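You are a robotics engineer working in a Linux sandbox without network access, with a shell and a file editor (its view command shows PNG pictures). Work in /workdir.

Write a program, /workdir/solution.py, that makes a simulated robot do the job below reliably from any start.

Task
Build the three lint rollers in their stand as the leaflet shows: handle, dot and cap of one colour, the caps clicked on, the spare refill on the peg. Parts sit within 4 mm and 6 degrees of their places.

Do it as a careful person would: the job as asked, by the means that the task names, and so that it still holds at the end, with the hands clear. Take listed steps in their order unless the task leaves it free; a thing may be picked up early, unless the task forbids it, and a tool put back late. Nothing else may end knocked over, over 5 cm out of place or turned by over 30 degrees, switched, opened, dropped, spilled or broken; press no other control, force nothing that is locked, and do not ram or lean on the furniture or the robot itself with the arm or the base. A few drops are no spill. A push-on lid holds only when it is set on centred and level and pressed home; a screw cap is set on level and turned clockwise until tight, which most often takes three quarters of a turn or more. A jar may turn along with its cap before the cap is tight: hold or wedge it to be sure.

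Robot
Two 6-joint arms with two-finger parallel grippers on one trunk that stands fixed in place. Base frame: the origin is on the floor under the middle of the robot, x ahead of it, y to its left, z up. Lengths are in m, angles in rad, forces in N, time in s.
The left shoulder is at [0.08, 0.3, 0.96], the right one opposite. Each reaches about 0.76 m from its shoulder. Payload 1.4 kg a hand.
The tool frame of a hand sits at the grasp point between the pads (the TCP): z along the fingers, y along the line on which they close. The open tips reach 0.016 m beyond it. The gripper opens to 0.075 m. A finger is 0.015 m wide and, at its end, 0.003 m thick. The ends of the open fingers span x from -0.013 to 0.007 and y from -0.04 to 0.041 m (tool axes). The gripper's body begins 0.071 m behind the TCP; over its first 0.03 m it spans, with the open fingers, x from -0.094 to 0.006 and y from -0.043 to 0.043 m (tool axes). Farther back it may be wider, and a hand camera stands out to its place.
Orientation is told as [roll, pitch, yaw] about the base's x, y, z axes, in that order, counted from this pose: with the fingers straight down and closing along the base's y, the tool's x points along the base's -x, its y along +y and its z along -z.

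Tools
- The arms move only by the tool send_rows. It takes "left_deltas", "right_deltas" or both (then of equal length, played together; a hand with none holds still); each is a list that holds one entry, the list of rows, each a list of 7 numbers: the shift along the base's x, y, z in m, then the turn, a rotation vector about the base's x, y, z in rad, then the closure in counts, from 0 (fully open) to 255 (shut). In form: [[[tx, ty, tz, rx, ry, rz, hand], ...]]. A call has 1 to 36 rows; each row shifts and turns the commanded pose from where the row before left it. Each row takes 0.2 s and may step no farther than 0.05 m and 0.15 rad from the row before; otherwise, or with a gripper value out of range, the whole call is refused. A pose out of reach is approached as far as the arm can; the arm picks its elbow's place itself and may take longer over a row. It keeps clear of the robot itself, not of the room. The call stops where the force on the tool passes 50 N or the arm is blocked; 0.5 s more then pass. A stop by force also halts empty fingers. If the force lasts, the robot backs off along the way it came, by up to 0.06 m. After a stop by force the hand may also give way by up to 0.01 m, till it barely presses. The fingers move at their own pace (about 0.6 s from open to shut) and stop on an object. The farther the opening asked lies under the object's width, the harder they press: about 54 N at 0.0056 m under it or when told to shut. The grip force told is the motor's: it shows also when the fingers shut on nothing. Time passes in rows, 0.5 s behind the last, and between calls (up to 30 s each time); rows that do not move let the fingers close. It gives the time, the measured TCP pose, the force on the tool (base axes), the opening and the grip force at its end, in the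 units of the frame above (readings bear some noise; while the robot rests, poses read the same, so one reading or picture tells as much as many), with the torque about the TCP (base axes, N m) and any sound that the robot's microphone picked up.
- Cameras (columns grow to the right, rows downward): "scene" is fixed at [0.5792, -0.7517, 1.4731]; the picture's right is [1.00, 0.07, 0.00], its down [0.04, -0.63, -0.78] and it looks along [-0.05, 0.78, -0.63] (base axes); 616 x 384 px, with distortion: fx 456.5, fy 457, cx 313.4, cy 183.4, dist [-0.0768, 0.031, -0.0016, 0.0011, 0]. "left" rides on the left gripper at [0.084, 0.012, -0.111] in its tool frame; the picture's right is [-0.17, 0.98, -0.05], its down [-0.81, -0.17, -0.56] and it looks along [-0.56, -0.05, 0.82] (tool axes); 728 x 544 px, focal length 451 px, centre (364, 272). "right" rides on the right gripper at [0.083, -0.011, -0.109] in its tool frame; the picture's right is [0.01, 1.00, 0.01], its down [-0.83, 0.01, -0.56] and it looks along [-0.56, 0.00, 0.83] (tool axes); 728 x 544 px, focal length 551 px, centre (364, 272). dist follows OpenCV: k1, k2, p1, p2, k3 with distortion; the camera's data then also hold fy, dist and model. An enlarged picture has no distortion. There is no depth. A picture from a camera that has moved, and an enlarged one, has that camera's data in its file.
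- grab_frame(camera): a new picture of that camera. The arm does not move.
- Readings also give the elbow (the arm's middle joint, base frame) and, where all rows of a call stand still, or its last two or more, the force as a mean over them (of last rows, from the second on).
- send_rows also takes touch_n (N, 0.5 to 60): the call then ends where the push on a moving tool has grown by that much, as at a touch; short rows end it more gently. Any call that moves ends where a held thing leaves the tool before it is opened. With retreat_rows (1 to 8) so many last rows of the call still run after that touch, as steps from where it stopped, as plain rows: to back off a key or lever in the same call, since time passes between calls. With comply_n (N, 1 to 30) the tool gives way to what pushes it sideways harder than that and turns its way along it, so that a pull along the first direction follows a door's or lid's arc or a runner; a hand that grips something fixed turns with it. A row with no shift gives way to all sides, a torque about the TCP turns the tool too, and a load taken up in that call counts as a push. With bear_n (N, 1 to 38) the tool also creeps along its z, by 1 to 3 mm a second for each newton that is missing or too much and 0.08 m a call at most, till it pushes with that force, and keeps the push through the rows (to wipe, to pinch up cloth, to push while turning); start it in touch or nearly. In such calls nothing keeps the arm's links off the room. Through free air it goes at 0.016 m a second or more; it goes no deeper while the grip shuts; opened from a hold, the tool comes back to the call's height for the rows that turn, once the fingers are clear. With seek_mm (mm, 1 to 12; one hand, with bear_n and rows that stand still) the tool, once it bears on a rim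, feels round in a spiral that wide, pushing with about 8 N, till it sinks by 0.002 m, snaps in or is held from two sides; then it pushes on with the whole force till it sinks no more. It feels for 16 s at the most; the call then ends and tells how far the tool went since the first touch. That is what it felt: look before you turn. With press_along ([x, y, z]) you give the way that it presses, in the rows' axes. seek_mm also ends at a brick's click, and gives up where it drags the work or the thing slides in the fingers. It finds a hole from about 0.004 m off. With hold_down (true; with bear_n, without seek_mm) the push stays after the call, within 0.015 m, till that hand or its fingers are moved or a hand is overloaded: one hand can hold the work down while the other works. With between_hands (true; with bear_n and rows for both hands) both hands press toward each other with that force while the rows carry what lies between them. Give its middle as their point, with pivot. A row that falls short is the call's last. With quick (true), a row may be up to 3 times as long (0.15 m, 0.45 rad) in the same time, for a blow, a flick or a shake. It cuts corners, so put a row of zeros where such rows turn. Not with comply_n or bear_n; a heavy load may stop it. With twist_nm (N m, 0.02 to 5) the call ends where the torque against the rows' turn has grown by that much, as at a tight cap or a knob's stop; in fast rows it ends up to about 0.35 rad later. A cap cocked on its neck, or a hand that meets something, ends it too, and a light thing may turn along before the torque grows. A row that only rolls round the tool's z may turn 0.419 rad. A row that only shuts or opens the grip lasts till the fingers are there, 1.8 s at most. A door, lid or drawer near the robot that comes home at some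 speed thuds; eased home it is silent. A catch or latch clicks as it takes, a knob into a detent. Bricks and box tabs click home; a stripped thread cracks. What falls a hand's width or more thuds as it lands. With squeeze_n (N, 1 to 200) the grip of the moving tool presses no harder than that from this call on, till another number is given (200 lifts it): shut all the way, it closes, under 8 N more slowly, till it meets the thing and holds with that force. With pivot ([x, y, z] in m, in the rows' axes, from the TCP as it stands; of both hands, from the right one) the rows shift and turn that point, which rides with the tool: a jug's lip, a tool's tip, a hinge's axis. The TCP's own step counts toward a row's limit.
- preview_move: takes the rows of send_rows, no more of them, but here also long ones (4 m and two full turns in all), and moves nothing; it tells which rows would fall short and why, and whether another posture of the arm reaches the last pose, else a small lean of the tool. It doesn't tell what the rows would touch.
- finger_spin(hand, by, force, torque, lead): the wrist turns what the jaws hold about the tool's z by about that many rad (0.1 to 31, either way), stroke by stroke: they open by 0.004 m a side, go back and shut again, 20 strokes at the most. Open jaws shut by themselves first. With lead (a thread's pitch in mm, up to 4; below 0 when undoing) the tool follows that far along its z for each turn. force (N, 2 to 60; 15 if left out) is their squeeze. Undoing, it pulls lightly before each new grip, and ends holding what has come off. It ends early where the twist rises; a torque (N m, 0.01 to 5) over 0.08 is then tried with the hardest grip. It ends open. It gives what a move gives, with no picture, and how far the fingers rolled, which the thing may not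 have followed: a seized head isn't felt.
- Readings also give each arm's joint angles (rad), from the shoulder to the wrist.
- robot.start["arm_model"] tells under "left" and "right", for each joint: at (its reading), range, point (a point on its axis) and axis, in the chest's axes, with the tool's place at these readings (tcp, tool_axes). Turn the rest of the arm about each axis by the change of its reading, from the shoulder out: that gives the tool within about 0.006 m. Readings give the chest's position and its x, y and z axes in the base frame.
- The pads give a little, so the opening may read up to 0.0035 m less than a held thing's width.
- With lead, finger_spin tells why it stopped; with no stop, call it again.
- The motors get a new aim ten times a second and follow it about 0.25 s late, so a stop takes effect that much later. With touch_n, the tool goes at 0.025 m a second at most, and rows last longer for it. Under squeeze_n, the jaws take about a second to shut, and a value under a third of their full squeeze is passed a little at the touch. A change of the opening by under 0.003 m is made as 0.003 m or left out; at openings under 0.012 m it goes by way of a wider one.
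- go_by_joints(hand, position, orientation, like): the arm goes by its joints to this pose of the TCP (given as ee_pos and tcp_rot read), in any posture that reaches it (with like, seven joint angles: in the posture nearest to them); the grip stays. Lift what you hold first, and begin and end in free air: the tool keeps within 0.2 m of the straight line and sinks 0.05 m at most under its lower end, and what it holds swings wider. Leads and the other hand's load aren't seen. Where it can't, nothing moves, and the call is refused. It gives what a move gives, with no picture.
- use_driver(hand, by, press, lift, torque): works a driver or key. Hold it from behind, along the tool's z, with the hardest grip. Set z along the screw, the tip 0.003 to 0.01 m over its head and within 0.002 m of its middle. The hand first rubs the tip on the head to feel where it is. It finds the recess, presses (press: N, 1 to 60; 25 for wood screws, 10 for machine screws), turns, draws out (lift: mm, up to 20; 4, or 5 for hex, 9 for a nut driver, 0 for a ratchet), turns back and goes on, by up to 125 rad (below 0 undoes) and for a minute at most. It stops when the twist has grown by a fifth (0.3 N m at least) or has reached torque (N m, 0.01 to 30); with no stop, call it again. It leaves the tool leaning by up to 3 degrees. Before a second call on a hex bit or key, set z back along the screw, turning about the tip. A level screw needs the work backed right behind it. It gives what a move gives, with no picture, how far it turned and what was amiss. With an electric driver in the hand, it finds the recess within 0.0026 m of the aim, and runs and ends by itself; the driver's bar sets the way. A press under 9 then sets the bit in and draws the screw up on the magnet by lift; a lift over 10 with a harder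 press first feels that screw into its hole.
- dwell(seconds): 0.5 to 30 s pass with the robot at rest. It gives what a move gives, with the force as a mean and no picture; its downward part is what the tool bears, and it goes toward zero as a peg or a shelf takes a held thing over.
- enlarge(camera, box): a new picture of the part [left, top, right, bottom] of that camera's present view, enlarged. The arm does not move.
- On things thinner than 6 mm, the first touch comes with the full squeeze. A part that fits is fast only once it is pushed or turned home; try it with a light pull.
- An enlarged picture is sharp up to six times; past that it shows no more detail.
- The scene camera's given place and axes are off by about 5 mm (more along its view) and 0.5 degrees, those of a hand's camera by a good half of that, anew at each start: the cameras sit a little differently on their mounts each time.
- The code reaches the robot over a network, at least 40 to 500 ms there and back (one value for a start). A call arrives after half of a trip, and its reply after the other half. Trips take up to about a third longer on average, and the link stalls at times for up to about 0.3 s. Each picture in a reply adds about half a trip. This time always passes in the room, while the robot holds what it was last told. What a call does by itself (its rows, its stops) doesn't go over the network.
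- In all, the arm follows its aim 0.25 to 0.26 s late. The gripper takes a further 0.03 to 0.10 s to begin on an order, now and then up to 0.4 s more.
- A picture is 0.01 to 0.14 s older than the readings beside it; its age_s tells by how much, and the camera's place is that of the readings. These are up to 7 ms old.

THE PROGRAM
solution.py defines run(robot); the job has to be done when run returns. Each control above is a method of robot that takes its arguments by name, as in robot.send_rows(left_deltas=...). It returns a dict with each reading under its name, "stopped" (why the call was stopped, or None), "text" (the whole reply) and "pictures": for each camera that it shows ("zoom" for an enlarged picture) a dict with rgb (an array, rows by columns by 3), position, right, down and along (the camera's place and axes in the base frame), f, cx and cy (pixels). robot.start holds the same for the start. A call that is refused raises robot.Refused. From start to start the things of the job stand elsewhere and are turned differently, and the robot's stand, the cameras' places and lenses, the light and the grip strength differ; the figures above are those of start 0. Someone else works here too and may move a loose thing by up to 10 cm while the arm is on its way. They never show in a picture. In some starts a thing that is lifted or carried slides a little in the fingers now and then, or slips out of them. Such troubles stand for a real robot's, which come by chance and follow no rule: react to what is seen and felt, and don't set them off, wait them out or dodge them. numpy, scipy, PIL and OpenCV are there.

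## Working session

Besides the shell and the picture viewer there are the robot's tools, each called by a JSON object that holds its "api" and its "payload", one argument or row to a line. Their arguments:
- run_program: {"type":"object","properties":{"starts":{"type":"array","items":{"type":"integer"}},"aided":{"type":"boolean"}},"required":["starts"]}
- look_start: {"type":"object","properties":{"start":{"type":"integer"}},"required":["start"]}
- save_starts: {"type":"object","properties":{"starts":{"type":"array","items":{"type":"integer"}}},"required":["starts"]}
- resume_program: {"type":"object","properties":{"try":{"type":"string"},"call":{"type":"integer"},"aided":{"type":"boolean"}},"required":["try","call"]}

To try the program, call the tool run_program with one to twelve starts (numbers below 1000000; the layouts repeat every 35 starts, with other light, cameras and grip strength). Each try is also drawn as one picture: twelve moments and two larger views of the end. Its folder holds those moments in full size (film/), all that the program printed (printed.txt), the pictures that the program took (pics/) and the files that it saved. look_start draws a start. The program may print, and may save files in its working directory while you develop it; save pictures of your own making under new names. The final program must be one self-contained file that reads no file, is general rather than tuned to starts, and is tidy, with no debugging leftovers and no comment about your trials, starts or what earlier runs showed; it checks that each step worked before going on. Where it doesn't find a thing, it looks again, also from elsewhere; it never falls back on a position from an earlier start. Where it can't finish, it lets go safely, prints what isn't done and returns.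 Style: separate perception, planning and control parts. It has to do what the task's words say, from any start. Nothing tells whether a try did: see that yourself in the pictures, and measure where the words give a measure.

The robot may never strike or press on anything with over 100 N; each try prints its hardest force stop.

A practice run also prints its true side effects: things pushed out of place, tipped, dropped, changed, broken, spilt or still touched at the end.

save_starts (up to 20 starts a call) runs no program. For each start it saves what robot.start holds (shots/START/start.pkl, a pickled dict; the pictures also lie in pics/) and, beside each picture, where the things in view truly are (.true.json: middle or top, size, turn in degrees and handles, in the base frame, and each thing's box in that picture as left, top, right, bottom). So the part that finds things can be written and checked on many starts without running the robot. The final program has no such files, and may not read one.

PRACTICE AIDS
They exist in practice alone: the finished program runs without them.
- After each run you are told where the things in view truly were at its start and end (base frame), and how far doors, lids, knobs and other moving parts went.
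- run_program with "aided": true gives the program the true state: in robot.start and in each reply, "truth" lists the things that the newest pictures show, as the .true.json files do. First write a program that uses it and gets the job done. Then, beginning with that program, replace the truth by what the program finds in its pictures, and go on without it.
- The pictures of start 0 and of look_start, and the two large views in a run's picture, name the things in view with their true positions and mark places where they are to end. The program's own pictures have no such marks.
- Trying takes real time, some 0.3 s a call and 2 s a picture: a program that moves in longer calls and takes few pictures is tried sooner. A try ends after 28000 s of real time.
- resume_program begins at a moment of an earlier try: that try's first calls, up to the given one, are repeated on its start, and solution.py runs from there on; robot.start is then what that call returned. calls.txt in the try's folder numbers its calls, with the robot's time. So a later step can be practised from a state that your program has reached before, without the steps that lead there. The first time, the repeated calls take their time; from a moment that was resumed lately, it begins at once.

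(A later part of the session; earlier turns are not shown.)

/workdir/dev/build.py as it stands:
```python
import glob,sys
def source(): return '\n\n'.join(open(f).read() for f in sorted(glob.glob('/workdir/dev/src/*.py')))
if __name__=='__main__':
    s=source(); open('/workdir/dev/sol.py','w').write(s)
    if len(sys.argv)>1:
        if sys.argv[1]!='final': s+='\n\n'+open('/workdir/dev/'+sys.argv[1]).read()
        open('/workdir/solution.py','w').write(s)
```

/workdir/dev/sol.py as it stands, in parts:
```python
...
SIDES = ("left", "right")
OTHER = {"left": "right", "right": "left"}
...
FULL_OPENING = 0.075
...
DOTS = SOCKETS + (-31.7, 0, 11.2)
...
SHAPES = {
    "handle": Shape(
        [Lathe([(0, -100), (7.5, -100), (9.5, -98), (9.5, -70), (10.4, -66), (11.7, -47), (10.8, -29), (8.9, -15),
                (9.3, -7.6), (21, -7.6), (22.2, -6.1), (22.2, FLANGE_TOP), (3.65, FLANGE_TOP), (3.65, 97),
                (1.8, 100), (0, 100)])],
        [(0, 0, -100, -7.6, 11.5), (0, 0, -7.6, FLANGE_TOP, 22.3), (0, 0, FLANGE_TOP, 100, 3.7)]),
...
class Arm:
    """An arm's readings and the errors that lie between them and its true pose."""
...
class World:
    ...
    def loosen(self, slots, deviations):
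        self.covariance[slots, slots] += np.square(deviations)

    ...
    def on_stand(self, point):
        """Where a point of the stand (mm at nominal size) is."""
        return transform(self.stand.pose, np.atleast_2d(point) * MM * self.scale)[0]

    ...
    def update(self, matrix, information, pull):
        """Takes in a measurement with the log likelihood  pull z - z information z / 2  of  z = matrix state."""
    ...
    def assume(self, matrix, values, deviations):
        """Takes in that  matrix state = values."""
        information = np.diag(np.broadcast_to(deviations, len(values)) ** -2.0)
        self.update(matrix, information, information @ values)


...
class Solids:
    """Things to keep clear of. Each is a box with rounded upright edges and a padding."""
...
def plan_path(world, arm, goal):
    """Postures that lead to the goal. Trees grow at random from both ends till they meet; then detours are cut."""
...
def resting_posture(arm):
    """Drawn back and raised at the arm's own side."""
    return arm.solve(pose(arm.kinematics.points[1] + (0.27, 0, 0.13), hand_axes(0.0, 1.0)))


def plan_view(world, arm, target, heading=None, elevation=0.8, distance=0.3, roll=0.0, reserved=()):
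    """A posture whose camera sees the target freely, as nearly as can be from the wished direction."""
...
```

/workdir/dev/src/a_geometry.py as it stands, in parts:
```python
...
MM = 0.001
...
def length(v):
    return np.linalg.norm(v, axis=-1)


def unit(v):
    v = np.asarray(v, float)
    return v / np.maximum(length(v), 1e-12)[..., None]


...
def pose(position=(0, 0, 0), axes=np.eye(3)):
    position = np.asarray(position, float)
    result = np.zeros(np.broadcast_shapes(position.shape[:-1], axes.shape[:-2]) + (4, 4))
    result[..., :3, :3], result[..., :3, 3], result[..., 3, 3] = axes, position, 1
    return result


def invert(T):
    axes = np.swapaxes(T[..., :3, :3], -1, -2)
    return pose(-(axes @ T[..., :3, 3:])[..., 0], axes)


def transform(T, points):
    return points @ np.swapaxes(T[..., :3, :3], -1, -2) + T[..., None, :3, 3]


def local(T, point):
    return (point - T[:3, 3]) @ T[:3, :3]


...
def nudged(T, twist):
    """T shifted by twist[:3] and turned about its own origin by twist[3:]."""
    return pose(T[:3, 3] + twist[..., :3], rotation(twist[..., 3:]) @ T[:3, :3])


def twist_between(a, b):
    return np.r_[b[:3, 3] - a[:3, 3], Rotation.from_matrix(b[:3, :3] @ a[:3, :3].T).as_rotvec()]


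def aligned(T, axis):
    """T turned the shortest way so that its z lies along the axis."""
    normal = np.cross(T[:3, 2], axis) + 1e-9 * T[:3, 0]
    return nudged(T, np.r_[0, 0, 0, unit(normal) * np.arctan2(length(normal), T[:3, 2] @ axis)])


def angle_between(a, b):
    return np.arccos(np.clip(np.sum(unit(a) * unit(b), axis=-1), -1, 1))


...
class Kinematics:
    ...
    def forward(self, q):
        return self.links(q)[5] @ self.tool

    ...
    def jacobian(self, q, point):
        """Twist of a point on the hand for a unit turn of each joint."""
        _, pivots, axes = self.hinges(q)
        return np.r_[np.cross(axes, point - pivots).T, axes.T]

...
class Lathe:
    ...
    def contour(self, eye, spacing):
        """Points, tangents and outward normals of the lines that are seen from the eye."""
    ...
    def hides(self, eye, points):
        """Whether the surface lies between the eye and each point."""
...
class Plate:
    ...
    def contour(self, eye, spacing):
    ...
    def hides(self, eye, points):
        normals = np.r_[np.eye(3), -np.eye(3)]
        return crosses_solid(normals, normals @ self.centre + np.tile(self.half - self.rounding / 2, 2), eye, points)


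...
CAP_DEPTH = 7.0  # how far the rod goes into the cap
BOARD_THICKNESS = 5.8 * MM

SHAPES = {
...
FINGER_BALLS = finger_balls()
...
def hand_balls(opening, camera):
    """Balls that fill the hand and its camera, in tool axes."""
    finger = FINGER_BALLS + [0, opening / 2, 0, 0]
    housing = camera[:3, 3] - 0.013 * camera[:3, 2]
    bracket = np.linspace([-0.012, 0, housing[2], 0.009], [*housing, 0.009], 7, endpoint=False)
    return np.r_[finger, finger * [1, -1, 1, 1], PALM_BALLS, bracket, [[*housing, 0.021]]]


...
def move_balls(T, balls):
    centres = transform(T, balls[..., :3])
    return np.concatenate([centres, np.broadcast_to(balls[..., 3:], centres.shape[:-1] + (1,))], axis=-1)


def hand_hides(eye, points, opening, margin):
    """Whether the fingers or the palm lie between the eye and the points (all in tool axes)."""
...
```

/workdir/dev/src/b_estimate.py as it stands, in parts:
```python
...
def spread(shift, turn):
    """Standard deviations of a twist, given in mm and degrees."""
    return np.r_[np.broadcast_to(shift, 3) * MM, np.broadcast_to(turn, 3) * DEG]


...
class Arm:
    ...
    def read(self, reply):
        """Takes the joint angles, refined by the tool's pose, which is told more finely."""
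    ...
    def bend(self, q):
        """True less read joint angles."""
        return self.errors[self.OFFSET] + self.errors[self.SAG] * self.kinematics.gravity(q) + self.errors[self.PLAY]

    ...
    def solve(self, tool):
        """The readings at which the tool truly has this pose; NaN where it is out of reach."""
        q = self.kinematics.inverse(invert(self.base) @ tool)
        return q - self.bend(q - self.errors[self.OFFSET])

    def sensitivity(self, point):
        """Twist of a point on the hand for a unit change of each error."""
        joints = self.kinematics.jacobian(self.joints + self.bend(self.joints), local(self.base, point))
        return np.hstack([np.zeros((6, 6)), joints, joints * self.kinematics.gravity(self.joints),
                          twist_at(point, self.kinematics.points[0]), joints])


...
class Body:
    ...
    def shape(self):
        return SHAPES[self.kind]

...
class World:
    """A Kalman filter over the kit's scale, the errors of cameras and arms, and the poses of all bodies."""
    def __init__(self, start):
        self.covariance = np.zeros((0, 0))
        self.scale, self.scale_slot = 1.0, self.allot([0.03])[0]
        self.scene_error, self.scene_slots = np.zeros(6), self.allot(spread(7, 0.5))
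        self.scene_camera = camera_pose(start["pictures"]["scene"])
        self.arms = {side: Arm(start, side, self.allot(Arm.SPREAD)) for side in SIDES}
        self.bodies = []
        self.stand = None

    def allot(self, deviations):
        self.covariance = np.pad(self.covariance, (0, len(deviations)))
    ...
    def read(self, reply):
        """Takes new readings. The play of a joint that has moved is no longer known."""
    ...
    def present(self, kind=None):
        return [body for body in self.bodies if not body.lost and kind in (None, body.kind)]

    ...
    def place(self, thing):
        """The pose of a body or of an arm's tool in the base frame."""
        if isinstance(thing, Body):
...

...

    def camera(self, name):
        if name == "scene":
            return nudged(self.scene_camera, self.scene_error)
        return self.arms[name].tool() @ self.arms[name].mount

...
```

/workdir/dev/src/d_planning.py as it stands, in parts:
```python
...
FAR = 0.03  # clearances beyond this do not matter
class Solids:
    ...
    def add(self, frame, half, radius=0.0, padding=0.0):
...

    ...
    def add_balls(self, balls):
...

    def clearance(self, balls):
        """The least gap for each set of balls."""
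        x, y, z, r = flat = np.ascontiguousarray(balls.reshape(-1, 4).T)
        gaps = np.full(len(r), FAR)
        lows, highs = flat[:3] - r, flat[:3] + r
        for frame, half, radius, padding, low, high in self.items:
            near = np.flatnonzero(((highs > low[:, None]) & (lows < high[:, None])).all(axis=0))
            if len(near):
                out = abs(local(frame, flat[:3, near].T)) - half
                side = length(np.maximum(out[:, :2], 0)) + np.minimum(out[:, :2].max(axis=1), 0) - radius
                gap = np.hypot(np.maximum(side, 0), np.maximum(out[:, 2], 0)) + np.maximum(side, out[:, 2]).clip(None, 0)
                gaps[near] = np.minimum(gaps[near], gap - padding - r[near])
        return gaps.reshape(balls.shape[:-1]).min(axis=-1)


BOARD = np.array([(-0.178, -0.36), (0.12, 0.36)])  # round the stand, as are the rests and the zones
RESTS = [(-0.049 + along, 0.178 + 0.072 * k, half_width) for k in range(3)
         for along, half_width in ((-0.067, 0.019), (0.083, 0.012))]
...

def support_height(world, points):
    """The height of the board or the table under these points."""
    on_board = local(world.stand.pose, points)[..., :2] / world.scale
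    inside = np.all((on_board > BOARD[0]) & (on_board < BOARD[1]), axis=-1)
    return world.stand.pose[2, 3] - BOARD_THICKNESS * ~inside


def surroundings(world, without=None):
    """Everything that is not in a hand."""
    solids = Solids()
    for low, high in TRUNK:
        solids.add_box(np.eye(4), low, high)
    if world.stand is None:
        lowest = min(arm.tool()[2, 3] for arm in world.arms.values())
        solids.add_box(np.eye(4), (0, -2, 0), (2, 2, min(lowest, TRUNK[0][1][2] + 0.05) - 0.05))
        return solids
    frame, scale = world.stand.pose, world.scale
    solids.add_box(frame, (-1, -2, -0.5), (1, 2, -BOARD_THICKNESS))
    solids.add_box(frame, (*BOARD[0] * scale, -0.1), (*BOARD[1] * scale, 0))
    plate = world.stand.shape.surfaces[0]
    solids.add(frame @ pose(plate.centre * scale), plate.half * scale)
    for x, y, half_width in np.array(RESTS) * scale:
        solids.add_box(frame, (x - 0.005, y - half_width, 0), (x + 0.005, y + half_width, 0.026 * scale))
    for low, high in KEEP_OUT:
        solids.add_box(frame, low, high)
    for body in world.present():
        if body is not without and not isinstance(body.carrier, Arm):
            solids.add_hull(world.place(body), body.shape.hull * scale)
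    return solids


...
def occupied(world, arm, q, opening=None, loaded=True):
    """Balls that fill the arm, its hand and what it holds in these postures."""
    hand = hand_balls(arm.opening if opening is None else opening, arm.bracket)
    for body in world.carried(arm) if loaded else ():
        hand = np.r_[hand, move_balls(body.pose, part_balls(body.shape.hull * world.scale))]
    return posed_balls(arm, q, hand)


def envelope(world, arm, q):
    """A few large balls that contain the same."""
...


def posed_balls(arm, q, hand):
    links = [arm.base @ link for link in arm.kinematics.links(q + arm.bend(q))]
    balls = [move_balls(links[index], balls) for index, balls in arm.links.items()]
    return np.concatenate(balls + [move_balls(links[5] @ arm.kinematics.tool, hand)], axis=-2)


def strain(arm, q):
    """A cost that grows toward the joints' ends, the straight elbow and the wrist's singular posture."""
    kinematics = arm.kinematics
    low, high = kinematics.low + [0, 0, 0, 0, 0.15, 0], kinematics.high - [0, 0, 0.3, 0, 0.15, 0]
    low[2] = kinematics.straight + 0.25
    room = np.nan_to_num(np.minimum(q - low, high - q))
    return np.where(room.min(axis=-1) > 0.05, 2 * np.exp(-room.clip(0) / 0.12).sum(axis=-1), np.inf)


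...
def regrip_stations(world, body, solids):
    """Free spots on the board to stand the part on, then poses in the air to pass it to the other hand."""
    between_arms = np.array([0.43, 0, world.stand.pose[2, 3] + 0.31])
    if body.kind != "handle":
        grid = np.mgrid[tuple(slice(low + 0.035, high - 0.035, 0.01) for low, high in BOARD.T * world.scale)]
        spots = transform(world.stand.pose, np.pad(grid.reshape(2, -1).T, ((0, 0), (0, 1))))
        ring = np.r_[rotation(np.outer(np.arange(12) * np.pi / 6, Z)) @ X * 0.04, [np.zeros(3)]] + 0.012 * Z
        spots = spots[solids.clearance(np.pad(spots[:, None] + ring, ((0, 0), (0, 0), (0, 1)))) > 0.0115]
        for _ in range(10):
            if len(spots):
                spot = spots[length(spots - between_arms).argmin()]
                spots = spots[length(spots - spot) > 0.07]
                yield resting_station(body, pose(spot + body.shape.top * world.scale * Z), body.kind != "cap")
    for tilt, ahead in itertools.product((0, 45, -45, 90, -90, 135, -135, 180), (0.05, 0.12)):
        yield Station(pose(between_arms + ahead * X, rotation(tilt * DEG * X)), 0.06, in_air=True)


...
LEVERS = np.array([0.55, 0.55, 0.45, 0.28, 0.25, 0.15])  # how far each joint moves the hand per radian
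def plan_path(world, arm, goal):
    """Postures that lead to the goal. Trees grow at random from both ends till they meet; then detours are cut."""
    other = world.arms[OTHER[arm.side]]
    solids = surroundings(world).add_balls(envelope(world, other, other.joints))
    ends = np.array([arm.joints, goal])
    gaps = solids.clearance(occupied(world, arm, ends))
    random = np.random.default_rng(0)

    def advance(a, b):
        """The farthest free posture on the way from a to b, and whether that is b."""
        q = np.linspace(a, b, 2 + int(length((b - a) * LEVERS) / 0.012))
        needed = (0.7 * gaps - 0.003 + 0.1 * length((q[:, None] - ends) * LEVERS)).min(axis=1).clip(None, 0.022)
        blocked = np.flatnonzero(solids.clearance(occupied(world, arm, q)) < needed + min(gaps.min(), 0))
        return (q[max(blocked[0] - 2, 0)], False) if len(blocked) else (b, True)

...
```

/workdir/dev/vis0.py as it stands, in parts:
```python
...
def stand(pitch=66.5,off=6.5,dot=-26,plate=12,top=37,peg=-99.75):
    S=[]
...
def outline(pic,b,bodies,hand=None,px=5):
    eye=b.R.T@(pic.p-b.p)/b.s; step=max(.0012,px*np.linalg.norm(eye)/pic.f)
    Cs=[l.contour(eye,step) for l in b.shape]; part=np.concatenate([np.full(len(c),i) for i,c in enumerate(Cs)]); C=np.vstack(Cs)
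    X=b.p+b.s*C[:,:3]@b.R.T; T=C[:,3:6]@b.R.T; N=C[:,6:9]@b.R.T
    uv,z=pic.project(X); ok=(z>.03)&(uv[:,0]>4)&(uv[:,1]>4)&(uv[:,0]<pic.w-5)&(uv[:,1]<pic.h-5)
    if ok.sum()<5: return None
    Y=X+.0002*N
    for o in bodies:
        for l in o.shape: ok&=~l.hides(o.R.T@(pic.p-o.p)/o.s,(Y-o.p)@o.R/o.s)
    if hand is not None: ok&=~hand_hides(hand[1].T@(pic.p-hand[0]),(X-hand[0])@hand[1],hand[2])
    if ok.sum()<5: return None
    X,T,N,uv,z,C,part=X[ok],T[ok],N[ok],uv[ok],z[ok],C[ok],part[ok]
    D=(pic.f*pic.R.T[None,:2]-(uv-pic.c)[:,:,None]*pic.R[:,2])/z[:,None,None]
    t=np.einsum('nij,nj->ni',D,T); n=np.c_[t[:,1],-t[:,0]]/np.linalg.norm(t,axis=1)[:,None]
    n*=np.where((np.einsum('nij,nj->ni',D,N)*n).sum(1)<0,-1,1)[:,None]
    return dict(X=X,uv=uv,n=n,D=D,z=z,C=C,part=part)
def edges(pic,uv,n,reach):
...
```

```bash
cd /workdir && python3 - <<'EOF'
p='/workdir/dev/src/d_planning.py'; s=open(p).read()
s=s.replace('''    solids = surroundings(world).add_balls(envelope(world, other, other.joints))
    ends''','''    solids = surroundings(world).add_balls(occupied(world, other, other.joints) + [0, 0, 0, 0.008])
    ends''')
s=s.replace('''        needed = (0.7 * gaps - 0.003 + 0.1 * length((q[:, None] - ends) * LEVERS)).min(axis=1).clip(None, 0.022)
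        blocked = np.flatnonzero(solids.clearance(occupied(world, arm, q)) < needed + min(gaps.min(), 0))
''','''        needed = (gaps - 0.3 * abs(gaps) - 0.002 + 0.1 * length((q[:, None] - ends) * LEVERS)).min(axis=1)
        blocked = np.flatnonzero(solids.clearance(occupied(world, arm, q)) < np.minimum(needed, 0.022))
''')
s=s.replace('''        for frame, half, radius, padding, low, high in self.items:
            near = np.flatnonzero(((highs > low[:, None]) & (lows < high[:, None])).all(axis=0))
            if len(near):
                out = abs(local(frame, flat[:3, near].T)) - half
                side = length(np.maximum(out[:, :2], 0)) + np.minimum(out[:, :2].max(axis=1), 0) - radius
                gap = np.hypot(np.maximum(side, 0), np.maximum(out[:, 2], 0)) + np.maximum(side, out[:, 2]).clip(None, 0)
                gaps[near] = np.minimum(gaps[near], gap - padding - r[near])
''','''        lowest, highest = lows.min(axis=1, initial=np.inf), highs.max(axis=1, initial=-np.inf)
        for frame, half, radius, padding, low, high in self.items:
            if (highest < low).any() or (lowest > high).any():
                continue
            near = np.flatnonzero(((highs > low[:, None]) & (lows < high[:, None])).all(axis=0))
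            if len(near):
                out = abs(local(frame, flat[:3, near].T)) - half
                side = length(np.maximum(out[:, :2], 0)) + np.minimum(out[:, :2].max(axis=1), 0) - radius
                gap = np.hypot(side.clip(0), out[:, 2].clip(0)) + np.maximum(side, out[:, 2]).clip(None, 0)
                gaps[near] = np.minimum(gaps[near], gap - padding - flat[3, near])
''')
s=s.replace('''        x, y, z, r = flat = np.ascontiguousarray(balls.reshape(-1, 4).T)
        gaps = np.full(len(r), FAR)
        lows, highs = flat[:3] - r, flat[:3] + r
''','''        flat = np.ascontiguousarray(balls.reshape(-1, 4).T)
        gaps = np.full(flat.shape[1], FAR)
        lows, highs = flat[:3] - flat[3], flat[:3] + flat[3]
''')
# move body-of-arm helpers and the board to earlier parts
a=s.index('def support_height'); b=s.index('def surroundings'); s=s[:a]+s[b:]
s=s.replace('''BOARD = np.array([(-0.178, -0.36), (0.12, 0.36)])  # round the stand, as are the rests and the zones
''','''# In the board's frame: the handles' rests, and zones round the board in which other things stand.
''')
a=s.index('def posed_balls'); b=s.index('def strain'); s=s[:a]+s[b:]
s=s.replace('posed_balls(arm, q, ','arm.balls(q, ')
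s=s.replace('frame, scale = world.stand.pose, world.scale','frame, scale = world.board, world.scale').replace('solids.add(frame @ pose(plate.centre','solids.add(world.stand.pose @ pose(plate.centre')
s=s.replace('world.stand.pose[2, 3] + 0.31','world.board[2, 3] + 0.31').replace('transform(world.stand.pose, np.pad','transform(world.board, np.pad')
open(p,'w').write(s)
p='/workdir/dev/src/a_geometry.py'; s=open(p).read()
s=s.replace('BOARD_THICKNESS = 5.8 * MM\n','BOARD = MM * np.array([(-178, -360), (120, 360)])  # its corners, from where the stand is set out on it\nBOARD_THICKNESS = 5.8 * MM\n')
open(p,'w').write(s)
p='/workdir/dev/src/b_estimate.py'; s=open(p).read()
s=s.replace('''    def sensitivity(self, point):
''','''    def balls(self, q, hand):
        """Balls that fill the arm at these readings, with those of its hand, which are given in tool axes."""
        links = [self.base @ link for link in self.kinematics.links(q + self.bend(q))]
        balls = [move_balls(links[index], balls) for index, balls in self.links.items()]
        return np.concatenate(balls + [move_balls(links[5] @ self.kinematics.tool, hand)], axis=-2)

    def sensitivity(self, point):
''')
s=s.replace('''        self.stand = None
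''','''        self.stand = None
        self.board = None  # its frame
''')
s=s.replace('''    def camera(self, name):''','''    def support_height(self, points):
        """The height of the board or the table under these points."""
        on_board = local(self.board, points)[..., :2] / self.scale
        inside = np.all((on_board > BOARD[0]) & (on_board < BOARD[1]), axis=-1)
        return self.stand.pose[2, 3] - BOARD_THICKNESS * ~inside

    def camera(self, name):''')
open(p,'w').write(s)
EOF
cat > dev/src/c_vision.py <<'EOF'
# ======================================================================================================
# Perception: pictures
# ======================================================================================================

def sample(image, pixels):
    return cv2.remap(image, pixels.astype(np.float32), None, cv2.INTER_LINEAR, borderMode=cv2.BORDER_CONSTANT)


class Picture:
    """An undistorted picture, with the camera's and the arms' places when it was taken."""

    def __init__(self, world, camera, data):
        self.camera, self.rgb = camera, np.asarray(data["rgb"], np.uint8)
        self.focal, self.centre = data["f"], np.array([data["cx"], data["cy"]]) - 0.5
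        if data.get("dist") is not None:
            lens, ideal = (np.array([[self.focal, 0, self.centre[0]], [0, focal, self.centre[1]], [0, 0, 1]])
                           for focal in (data.get("fy", self.focal), self.focal))
            self.rgb = cv2.undistort(self.rgb, lens, np.array(data["dist"]), None, ideal)
        self.size = np.array(self.rgb.shape[1::-1])
        self.logs = np.log(cv2.GaussianBlur(self.rgb.astype(np.float32), (0, 0), 0.7) + 25)
        self.fields = {}
        self.locate(world)

    def locate(self, world):
        self.pose = world.camera(self.camera)
        self.eye = self.pose[:3, 3]
        self.hands = [(arm.tool(), arm.opening) for arm in world.arms.values()]
        self.balls = np.concatenate([arm.balls(arm.joints, hand_balls(0, arm.bracket)[2 * len(FINGER_BALLS):])
                                     for side, arm in world.arms.items() if side != self.camera])

    def project(self, points):
        """Pixels, depths, and whether each point is in the picture."""
        seen = local(self.pose, points)
        depth = np.maximum(seen[..., 2], 1e-3)
        pixels = self.focal * seen[..., :2] / depth[..., None] + self.centre
        return pixels, depth, (depth > 0.03) & np.all((pixels > 4) & (pixels < self.size - 5), axis=-1)

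    def rays(self, pixels):
        return np.c_[(pixels - self.centre) / self.focal, np.ones(len(pixels))] @ self.pose[:3, :3].T

    def robot_hides(self, points):
        rays, centres = points - self.eye, self.balls[:, :3] - self.eye
        along = (unit(rays) @ centres.T).clip(0, length(rays)[:, None])
        hidden = (length(centres - along[..., None] * unit(rays)[:, None]) < self.balls[:, 3] + 0.003).any(axis=1)
        for tool, opening in self.hands:
            hidden |= hand_hides(local(tool, self.eye), local(tool, points), opening, 0.002)
        return hidden

    def edge_match(self, pixels, normals, level):
        """From 1 for a clear edge across each normal to -1 for one along it, with 2 ** level pixels of blur."""
        if level not in self.fields:
            image = self.logs - 0.6 * self.logs.mean(axis=2, keepdims=True)
            for _ in range(level):
                image = cv2.pyrDown(image)
            gx, gy = cv2.Scharr(image, -1, 1, 0) / 32, cv2.Scharr(image, -1, 0, 1) / 32
            xx, yy, xy = ((a * b).sum(axis=2) for a, b in ((gx, gx), (gy, gy), (gx, gy)))
            self.fields[level] = np.dstack([xx - yy, 2 * xy]) / (xx + yy + 0.018 ** 2)[..., None]
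        found, (nx, ny) = sample(self.fields[level], pixels / 2 ** level), np.moveaxis(normals, -1, 0)
        return found[..., 0] * (nx * nx - ny * ny) + found[..., 1] * 2 * nx * ny

    def nearest_edges(self, pixels, normals, reach):
        """Offset and contrast of the likeliest edge along each normal."""
        steps = np.arange(-np.ceil(reach) - 2, np.ceil(reach) + 2.1, 0.5)
        line = pixels[:, None] + steps[:, None] * normals[:, None]
        colours = np.mean([np.exp(sample(self.logs, line + k * normals[:, None, ::-1] * [-1, 1]))
                           for k in (-1.5, 0, 1.5)], axis=0)
        change = colours[:, 2:] - colours[:, :-2]
        change = length(change - 0.5 * change.mean(axis=2, keepdims=True))
        before, middle, after = change[:, :-2], change[:, 1:-1], change[:, 2:]
        contrast = np.where((middle >= before) & (middle > after), middle / colours[:, 2:-2].mean(axis=2), 0)
        offsets = steps[2:-2] + (0.25 * (before - after) / np.minimum(before - 2 * middle + after, -1e-6)).clip(-1, 1)
        best = np.arange(len(pixels)), (contrast / (contrast + 0.06) * np.exp(-(offsets / reach) ** 2)).argmax(axis=1)
        return offsets[best], contrast[best]


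class Outline:
    """The lines that a shape at some place makes in a picture.

    They move with eight numbers: the shape's twist, a change of its scale and a swelling in pixels.
    """

    def __init__(self, picture, shape, place, scale, screens=None, spacing=5):
        eye = local(place, picture.eye) / scale
        step = max(0.0015, spacing * length(eye) / picture.focal)
        points, tangents, normals = np.concatenate([surface.contour(eye, step) for surface in shape.surfaces], axis=1)
        keep = ~np.any([surface.hides(eye, points + 2e-4 * normals) for surface in shape.surfaces], axis=0)
        levers, tangents, normals = (vectors[keep] @ place[:3, :3].T for vectors in (points * scale, tangents, normals))
        pixels, depths, keep = picture.project(place[:3, 3] + levers)
        if screens is None:
            keep[:] = True
        else:
            points = place[:3, 3] + levers + 5e-4 * normals
            keep &= ~picture.robot_hides(points)
            for other, frame in screens:
                for surface in other.surfaces:
                    keep &= ~surface.hides(local(frame, picture.eye) / scale, local(frame, points) / scale)
        self.share = keep.mean()
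        self.levers, self.pixels = levers[keep], pixels[keep]
        axes = picture.pose[:3, :3].T
        flow = (picture.focal * axes[:2] - (self.pixels - picture.centre)[..., None] * axes[2]) / depths[keep, None, None]
        across = unit(np.einsum("nij,nj->ni", flow, tangents[keep]))[:, ::-1] * [1, -1]
        self.normals = across * np.where(np.einsum("ni,nij,nj->n", across, flow, normals[keep]) < 0, -1, 1)[:, None]
        self.is_rim = abs(np.sum(normals[keep] * unit(picture.eye - place[:3, 3] - self.levers), axis=1)) < 0.2
        self.motion = np.dstack([flow, np.cross(self.levers[:, None], flow),
                                 np.einsum("nij,nj->ni", flow, self.levers / scale), self.normals])
        self.slopes = np.einsum("ni,nij->nj", self.normals, self.motion)

    def __len__(self):
        return len(self.pixels)


@dataclass
class Sighting:
    """A fitted outline as a measurement of its eight numbers (see World.update)."""
    information: np.ndarray
    pull: np.ndarray
    quality: float  # the part of the outline that lies on edges
    share: float  # the part of the outline that is in view
    colour: np.ndarray

    def posterior(self, covariance):
        covariance = np.linalg.solve(np.eye(8) + covariance @ self.information, covariance)
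        return covariance @ self.pull, covariance

    def evidence(self, covariance):
        return (self.pull @ self.posterior(covariance)[0]
                - np.linalg.slogdet(np.eye(8) + covariance @ self.information)[1]) / 2


def coarse_fit(picture, outline, covariance):
    """The likeliest move of the outline, by random search from blurred to sharp edges."""
    random, pick = np.random.default_rng(0), slice(None, None, 1 + len(outline) // 90)
    pixels, normals, motion = outline.pixels[pick], outline.normals[pick], outline.motion[pick]
    metric, precision = outline.slopes.T @ outline.slopes / len(outline), np.linalg.inv(covariance)
    top = int(np.clip(np.log2(np.sqrt(np.trace(metric @ covariance))) - 0.5, 1, 3))
    moves, proposal = np.zeros((1, 8)), 1.5 * covariance
    for level in [top, *range(top, 0, -1), 1, 0]:
        steps = random.normal(size=(1500 if len(moves) == 1 else 400, 8)) @ np.linalg.cholesky(proposal).T
        moves = np.r_[moves, np.resize(moves, steps.shape) + steps * random.uniform(0.2, 1, (len(steps), 1))]
        match = picture.edge_match(pixels + np.tensordot(moves, motion, (1, 2)), normals, level).mean(axis=1)
        moves = moves[np.argsort(0.004 * np.sum(moves @ precision * moves, axis=1) - match)[:20]]
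        proposal = np.linalg.inv(3 * precision + metric / (0.5 * 2 ** level) ** 2)
    return moves[0]


MODEL_NOISE = np.diag(np.r_[spread(0.2, 0.15), 0.004, 0.4] ** 2)


def fit(picture, shape, place, scale, covariance, screens):
    """Fits the shape near this place. None if too little of it would be in view."""
    covariance = covariance + MODEL_NOISE
    outline = Outline(picture, shape, place, scale, screens)
    if len(outline) < 14 or outline.share < 0.15:
        return None
    move = coarse_fit(picture, outline, covariance)
    for reach in (4, 2.5, 1.5):
        outline = Outline(picture, shape, nudged(place, move[:6]), scale + move[6], screens)
        if len(outline) < 14:
            return None
        pixels = outline.pixels + move[7] * outline.normals
        offsets, contrast = picture.nearest_edges(pixels, outline.normals, reach)
        match = picture.edge_match((pixels + offsets[:, None] * outline.normals)[None], outline.normals, 0)[0]
        targets = offsets + outline.slopes @ move
        for tolerance in reach * np.array([0.7, 0.5, 0.35, 0.35]):
            near = 1 / (1 + ((targets - outline.slopes @ move) / tolerance) ** 2) ** 2
            weights = near * (match > 0) * contrast ** 2 / (contrast ** 2 + 0.04 ** 2) / 0.5 ** 2
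            information, pull = outline.slopes.T * weights @ outline.slopes, outline.slopes.T * weights @ targets
            move = np.linalg.solve(np.linalg.inv(covariance) + information, pull)
    quality = np.mean((abs(targets - outline.slopes @ move) < 1) & (match > 0.15))
    inner = (pixels - 2.2 * outline.normals)[outline.is_rim if outline.is_rim.sum() > 5 else slice(None)]
    blur = np.linalg.inv(np.eye(8) + information @ MODEL_NOISE)
    return Sighting(blur @ information, blur @ pull, quality, outline.share,
                    np.median(sample(picture.rgb, inner[None])[0], axis=0))


def screens_for(world, picture, place, shape, without=None):
    """The shapes and places of the bodies that may hide some of this one."""
    screens, towards = [], place[:3, 3] - picture.eye
    for body in world.present():
        frame = world.place(body)
        other = frame[:3, 3] - picture.eye
        span = 1.2 * (shape.reach / length(towards) + body.shape.reach / length(other))
        if body is not without and angle_between(towards, other) < span:
            screens.append((body.shape, frame))
    return screens
EOF
python3 dev/build.py; python3 - <<'EOF'
import pickle
st,L=pickle.load(open('/workdir/runs/004_start0/log.pkl','rb'))
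print(type(L[0]),len(L[0]),[type(x) for x in L[0]]); 
for x in L[0]:
    if isinstance(x,dict): print(list(x))
    else: print(x)
EOF
```

```text
<class 'dict'> 5 [<class 'str'>, <class 'str'>, <class 'str'>, <class 'str'>, <class 'str'>]
side
cmd
r
pic
truth
```

```bash
cd /workdir && cat >> dev/src/c_vision.py <<'EOF'


def tint_of(colours):
    """The colour without its brightness."""
    logs = np.log(np.asarray(colours, np.float32) + 25)
    return logs - logs.mean(axis=-1, keepdims=True)


def may_be(kind, colours):
    """Whether a part of this kind can have these colours, under any light."""
    return np.ones(np.shape(colours)[:-1], bool)


def slack_of(body):
    """How far a body may have shifted unnoticed."""
    if body.kind == "stand":
        return spread((3, 3, 0.3), (0.1, 0.1, 1))
    return spread(4, 5) if isinstance(body.carrier, Arm) else spread(2, 2)


def observe(world, picture):
    """Corrects the world by all that the picture shows, and returns the bodies that were seen."""
    seen = []
    for body in world.present():
        place = world.place(body)
        pixel, depth, _ = picture.project(place[:3, 3])
        if np.any(abs(pixel - picture.size / 2) > picture.size / 2 + picture.focal * body.shape.reach / depth):
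            continue
        matrix = np.zeros((8, len(world.covariance)))
        matrix[:6] = world.sensitivity(body, place[:3, 3]) - world.sensitivity(picture.camera, place[:3, 3])
        matrix[6, world.scale_slot] = 1
        unmoved, slack = matrix @ world.covariance @ matrix.T, matrix[:, body.slots] * slack_of(body)
        moved = unmoved + slack @ slack.T
        sighting = fit(picture, body.shape, place, world.scale, moved, screens_for(world, picture, place, body.shape, body))
        if sighting is None:
            continue
        if sighting.quality < 0.5 or not may_be(body.kind, sighting.colour):
            body.misses += sighting.share > 0.5
            continue
        if sighting.evidence(moved) > sighting.evidence(unmoved) + 2:
            world.loosen(body.slots, slack_of(body))
        world.update(matrix, sighting.information, sighting.pull)
        picture.locate(world)
        body.misses = 0
        seen.append(body)
    return seen


def coloured_spots(picture):
    """Pixel and largest width of each small, strongly coloured oval."""
    spots = []
    strength = length(picture.logs - picture.logs.mean(axis=2, keepdims=True))
    for threshold in (0.6, 0.45, 0.33, 0.24, 0.17):
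        for contour in cv2.findContours(np.uint8(strength > threshold), cv2.RETR_LIST, cv2.CHAIN_APPROX_NONE)[0]:
            area = -cv2.contourArea(contour, oriented=True)
            if 30 < area < 3000:
                centre, widths, _ = cv2.fitEllipse(contour)
                is_new = all(length(np.subtract(centre, spot[:2])) > 5 for spot in spots)
                if is_new and area > 0.9 * np.pi / 4 * widths[0] * widths[1] and min(widths) > 0.3 * max(widths):
                    spots.append((*centre, max(widths)))
    return np.reshape(spots, (-1, 3))


def find_stand(world, picture):
    """The stand's pose as this picture alone tells it, from three evenly spaced dots in a row."""
    spots = coloured_spots(picture)
    rays = picture.rays(spots[:, :2])
    depths = 1 / np.maximum(-rays[:, 2], 0.1)
    points, widths = rays * depths[:, None], spots[:, 2] / picture.focal * depths
    best, shape, dots = (0.5, None), SHAPES["stand"], DOTS * MM * world.scale
    for first, last in itertools.permutations(range(len(spots)), 2):
        row, middle = points[first] - points[last], (points[first] + points[last]) / 2
        size = length(dots[0] - dots[2]) / length(row)
        between = length(points - middle).argmin()
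        if size * length(points[between] - middle) < 0.005 and np.all(abs(size * widths[[first, between, last]] - 0.015) < 0.004):
            place = pose(picture.eye + size * middle, np.c_[np.cross(unit(row), Z), unit(row), Z]) @ pose(-dots[1])
            sighting = fit(picture, shape, place, world.scale, np.diag(np.r_[spread(3, 4), 0.01, 0] ** 2), [])
            if sighting and sighting.quality > best[0]:
                best = sighting.quality, place
    return best[1]


def sight_stand(world, picture):
    """Brings the estimate near enough to the stand in this picture for its outline to be fitted."""
    place = find_stand(world, picture)
    if place is None:
        return False
    if world.stand is None:
        world.stand = world.add("stand", place, spread(60, (0.05, 0.05, 10)))
    for dot in DOTS[::2]:
        found, expected = transform(place, dot[None] * MM * world.scale)[0], world.on_stand(dot)
        across = aligned(picture.pose, unit(found - picture.eye))[:3, :2].T
        matrix = (world.sensitivity(world.stand, expected) - world.sensitivity(picture.camera, expected))[:3]
        found = transform(world.camera(picture.camera) @ invert(picture.pose), found[None])[0]
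        world.assume(across @ matrix, across @ (found - expected), 0.003)
    picture.locate(world)
    return True
EOF
cat > dev/src/e_control.py <<'EOF'
# ======================================================================================================
# Control
# ======================================================================================================

class Setback(Exception):
    """A step did not work; it may be tried again."""


class Driver:
    """Moves the arms. Their joints stick, so fine moves shake the commands within the friction."""
    FRICTION = np.array([6, 13, 14, 8, 9, 9]) * 1e-3  # how far a command may be off before its joint moves
    STIFFNESS = np.array([80, 80, 80, 10, 10, 10.0])

    def __init__(self, robot, world):
        self.robot, self.world, self.reply = robot, world, robot.start
        self.aim = {arm: arm.joints for arm in world.arms.values()}  # where an arm would rest without friction
        self.closure = {arm: 0.0 for arm in world.arms.values()}
        self.sounds = ""

    def send(self, arm, postures, **options):
        poses = arm.kinematics.forward(np.array([self.aim[arm], *postures]))
        if not np.isfinite(poses).all():
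            raise Setback("a pose is out of reach")
        rows = []
        for step in itertools.starmap(twist_between, itertools.pairwise(poses)):
            count = 1 + int(max(length(step[:3]) / 0.049, length(step[3:]) / 0.149))
            rows += [[*(step / count).tolist(), self.closure[arm]]] * count
        self.aim[arm] = postures[-1]
        for first in range(0, len(rows), 36):
            self.reply = self.robot.send_rows(**{f"{arm.side}_deltas": [rows[first:first + 36]]}, **options)
            self.world.read(self.reply)
            self.sounds += str(self.reply.get("heard", ""))
            if self.reply["stopped"]:
                self.aim[arm] = arm.joints
                raise Setback(f"the {arm.side} arm stopped ({self.reply['stopped']})")

    def shake(self, amplitudes):
        return np.outer(amplitudes * (-1.0) ** np.arange(len(amplitudes)), self.FRICTION)

    def travel(self, arm, path, speed=0.16):
        """Follows a path through free air, easing in and out at each corner."""
        postures = []
        for a, b in itertools.pairwise([self.aim[arm], *path]):
            count = 3 + int(max(length((b - a) * LEVERS) / (0.2 * speed), length(b - a) / 0.12))
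            postures += list(a + np.outer(1 - np.cos(np.linspace(0, np.pi, count + 1)[1:]), b - a) / 2)
        self.send(arm, postures + list(path[-1] + self.shake(np.linspace(1.5, 0, 9))))
        self.aim[arm] = arm.joints

    def slide(self, arm, tool, speed=0.05):
        """Moves the tool along a straight line."""
        start = arm.tool(self.aim[arm])
        twist = twist_between(start, tool)
        count = 2 + int(length(twist[:3]) / (0.2 * speed))
        line = arm.solve(nudged(start, np.outer(np.minimum(np.arange(1, count + 9) / count, 1), twist)))
        self.send(arm, line + self.shake(np.r_[np.full(count, 1.2), np.linspace(1.4, 0, 8)]))

    def settle(self, arm, tool, tolerance=0.0007):
        """Brings the tool in free air exactly to a pose close by."""
        for _ in range(4):
            if length((arm.tool() - tool)[:3, 3] * [1, 1, 0.7]) < tolerance:
                break
            self.aim[arm] = self.aim[arm] + 0.7 * (arm.joints - self.aim[arm]).clip(-self.FRICTION, self.FRICTION)
            self.send(arm, arm.solve(tool) + self.shake(np.linspace(1.5, 0, 14)))

    def press(self, arm, tool, force, point, shaking=0.0, rows=6):
        """Holds the tool at a pose while it bears down on the point with this force."""
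        q = arm.solve(tool)
        torques = -force * arm.kinematics.jacobian(q + arm.bend(q), local(arm.base, point))[2]
        target = q + torques * (1 / self.STIFFNESS + arm.errors[Arm.SAG])
        ramp = np.linspace(self.aim[arm], target, rows + 1)[1:]
        self.send(arm, np.r_[ramp, [target] * 4] + self.shake(shaking * np.r_[np.ones(rows), np.linspace(1, 0, 4)]))

    def open(self, arm, opening):
        self.closure[arm] = float(255 * np.clip(1 - opening / FULL_OPENING, 0, 1))
        self.send(arm, [self.aim[arm]] * 2, squeeze_n=200)

    def close(self, arm, force):
        self.closure[arm] = 255.0
        self.send(arm, [self.aim[arm]] * 2, squeeze_n=force)
EOF
cat > dev/src/f_job.py <<'EOF'
# ======================================================================================================
# Job
# ======================================================================================================

class Job:
    def __init__(self, robot):
        self.robot = robot
        self.world = World(robot.start)
        self.driver = Driver(robot, self.world)
        self.scene = robot.start["pictures"]["scene"]

    def other(self, arm):
        return self.world.arms[OTHER[arm.side]]

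    # ---- getting about -------------------------------------------------------------------------------

    def rest(self, arm):
        path = plan_path(self.world, arm, resting_posture(arm))
        if path:
            self.driver.travel(arm, path)
        return bool(path)

    def go(self, arm, postures):
        """Takes the arm to the last of these postures, with the other arm clear of them all."""
        world, other = self.world, self.other(arm)
        needed = Solids().add_balls(envelope(world, arm, np.array(postures)))
        is_clear = needed.clearance(occupied(world, other, other.joints)) > 0.01
        path = is_clear and plan_path(world, arm, postures[-1])
        if not path and (self.rest(other) or self.rest(arm) and self.rest(other)):
            path = plan_path(world, arm, postures[-1])
        if not path:
            raise Setback(f"no free path for the {arm.side} arm")
        self.driver.travel(arm, path)

    # ---- looking -------------------------------------------------------------------------------------

    def picture(self, arm):
        return Picture(self.world, arm.side, self.robot.grab_frame(camera=arm.side)["pictures"][arm.side])

    def scene_picture(self, target, span):
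        """The scene camera's view of so wide a span round the target, or None if it is out of view."""
        seen = local(self.world.camera("scene"), target)
        size = np.array(np.shape(self.scene["rgb"])[1::-1])
        pixel = self.scene["f"] * seen[:2] / seen[2] + (self.scene["cx"], self.scene["cy"])
        if np.any(abs(pixel - size / 2) > 0.52 * size):
            return None
        half = size * np.clip(self.scene["f"] * span / seen[2] / size[1], 1 / 6, 0.9) / 2
        middle = pixel.clip(half, size - half)
        reply = self.robot.enlarge(camera="scene", box=np.r_[middle - half, middle + half].astype(int).tolist())
        return Picture(self.world, "scene", reply["pictures"]["zoom"])

    def view(self, arm, target, **wishes):
        """Moves the arm's camera to where it sees the target and takes a picture; None if there is no such place."""
        posture = plan_view(self.world, arm, target, **wishes)
        path = posture is not None and plan_path(self.world, arm, posture)
        if not path:
            return None
        self.driver.travel(arm, path)
        return self.picture(arm)

    def look_for_stand(self):
        world = self.world
        shoulders = np.mean([arm.kinematics.points[1] for arm in world.arms.values()], axis=0)
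        for ahead, aside, side in itertools.product((0.46, 0.35, 0.58), (0, 0.15), SIDES):
            arm = world.arms[side]
            self.rest(self.other(arm))
            target = shoulders + (ahead, aside * np.sign(arm.kinematics.points[1, 1]), -0.22)
            picture = self.view(arm, target, elevation=1.0, distance=0.42)
            if picture and sight_stand(world, picture):
                return observe(world, picture)
        raise Setback("the stand is nowhere to be seen")

    def calibrate(self):
        """Looks at the stand from many postures, which tells the errors of both arms and all cameras."""
        world = self.world
        self.look_for_stand()
        for arm in world.arms.values():
            world.board = world.stand.pose
            self.rest(self.other(arm))
            towards = world.stand.pose[:3, 3] - arm.kinematics.points[0]
            for turn, elevation, roll, distance in ((0, 0.9, 0, 0.38), (0.5, 1.0, 0.7, 0.34), (-0.5, 1.0, -0.7, 0.34),
                                                    (-0.6, 0.6, 1.2, 0.33), (0, 0.5, 0, 0.33), (0.6, 0.6, -1.2, 0.33),
                                                    (0, 1.2, 0, 0.27)):
                picture = self.view(arm, world.stand.pose[:3, 3], heading=np.arctan2(towards[1], towards[0]) + turn,
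                                    elevation=elevation, roll=roll, distance=distance)
                if picture:
                    sight_stand(world, picture)
                    observe(world, picture)
                    world.board = world.stand.pose
EOF
cat > dev/dbg.py <<'EOF'
"""recording proxy"""
import pickle,zlib,cv2,numpy as np,time
class Rec:
    def __init__(s,robot):
        s.r=robot; s.start=robot.start; s.Refused=robot.Refused; s.f=open('log.pkl','wb'); s.o=open('out.txt','w'); s.n=0; s.truth={}; s.last_truth=[]; s.t=0
        s.dump(('start',{},robot.start))
    def dump(s,x): pickle.dump(x,s.f); s.f.flush()
    def log(s,*a): print(f'[{s.n} {s.t:.0f}s]',*a,file=s.o,flush=True)
    def __getattr__(s,name):
        def call(**k):
            r=getattr(s.r,name)(**k); s.n+=1; s.dump((name,k,r)); s.t=r.get('t',s.t)
            if r.get('stopped') or r.get('heard'): s.log('!!',r.get('stopped'),r.get('heard'))
            if r.get('pictures'): s.last_truth=r.get('truth',[])
            return r
        return call
def load(path):
    L=[]
    with open(path,'rb') as f:
        while True:
            try: L.append(pickle.load(f))
            except (EOFError,pickle.UnpicklingError): return L
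EOF
cat > dev/h1.py <<'EOF'
import sys; sys.path.insert(0,'/workdir/dev')
import dbg
def run(robot):
    np.set_printoptions(suppress=True,precision=4,linewidth=200)
    r=dbg.Rec(robot); job=Job(r); w=job.world
    job.calibrate(); r.dump(('mark','calibrated',None))
    L,R=w.arms.values()
    for arm,x,y,turn,d in((R,.06,0,0,.42),(R,.1,-.25,.4,.42),(R,.1,-.25,-.4,.42),(R,-.08,-.27,-.5,.4),(R,-.08,-.27,.5,.4),(R,-.1,-.05,0,.38),(R,-.08,.12,0,.42),
                        (L,.08,-.05,0,.42),(L,-.1,-.02,0,.38),(L,-.05,.25,-.4,.38),(L,-.05,.25,.4,.38)):
        if (arm,x)==(L,.08): job.rest(R)
        t=transform(w.board,np.array([[x,y,.02]]))[0]; d0=t-arm.kinematics.points[0]
        p=job.view(arm,t,heading=np.arctan2(d0[1],d0[0])+turn,elevation=1.05,distance=d)
        r.log(arm.side,p and [str(b) for b in observe(w,p)])
    job.rest(L)
    for y in(0,.25,-.25):
        p=job.scene_picture(transform(w.board,np.array([[0,y,.02]]))[0],.4); r.log('scene',p and [str(b) for b in observe(w,p)])
    r.log(w.stand.pose,w.scale)
EOF
python3 dev/build.py h1.py; df -h /workdir | tail -1
```

```text
/dev/vda        252G  1.8G   80G   3% /
```

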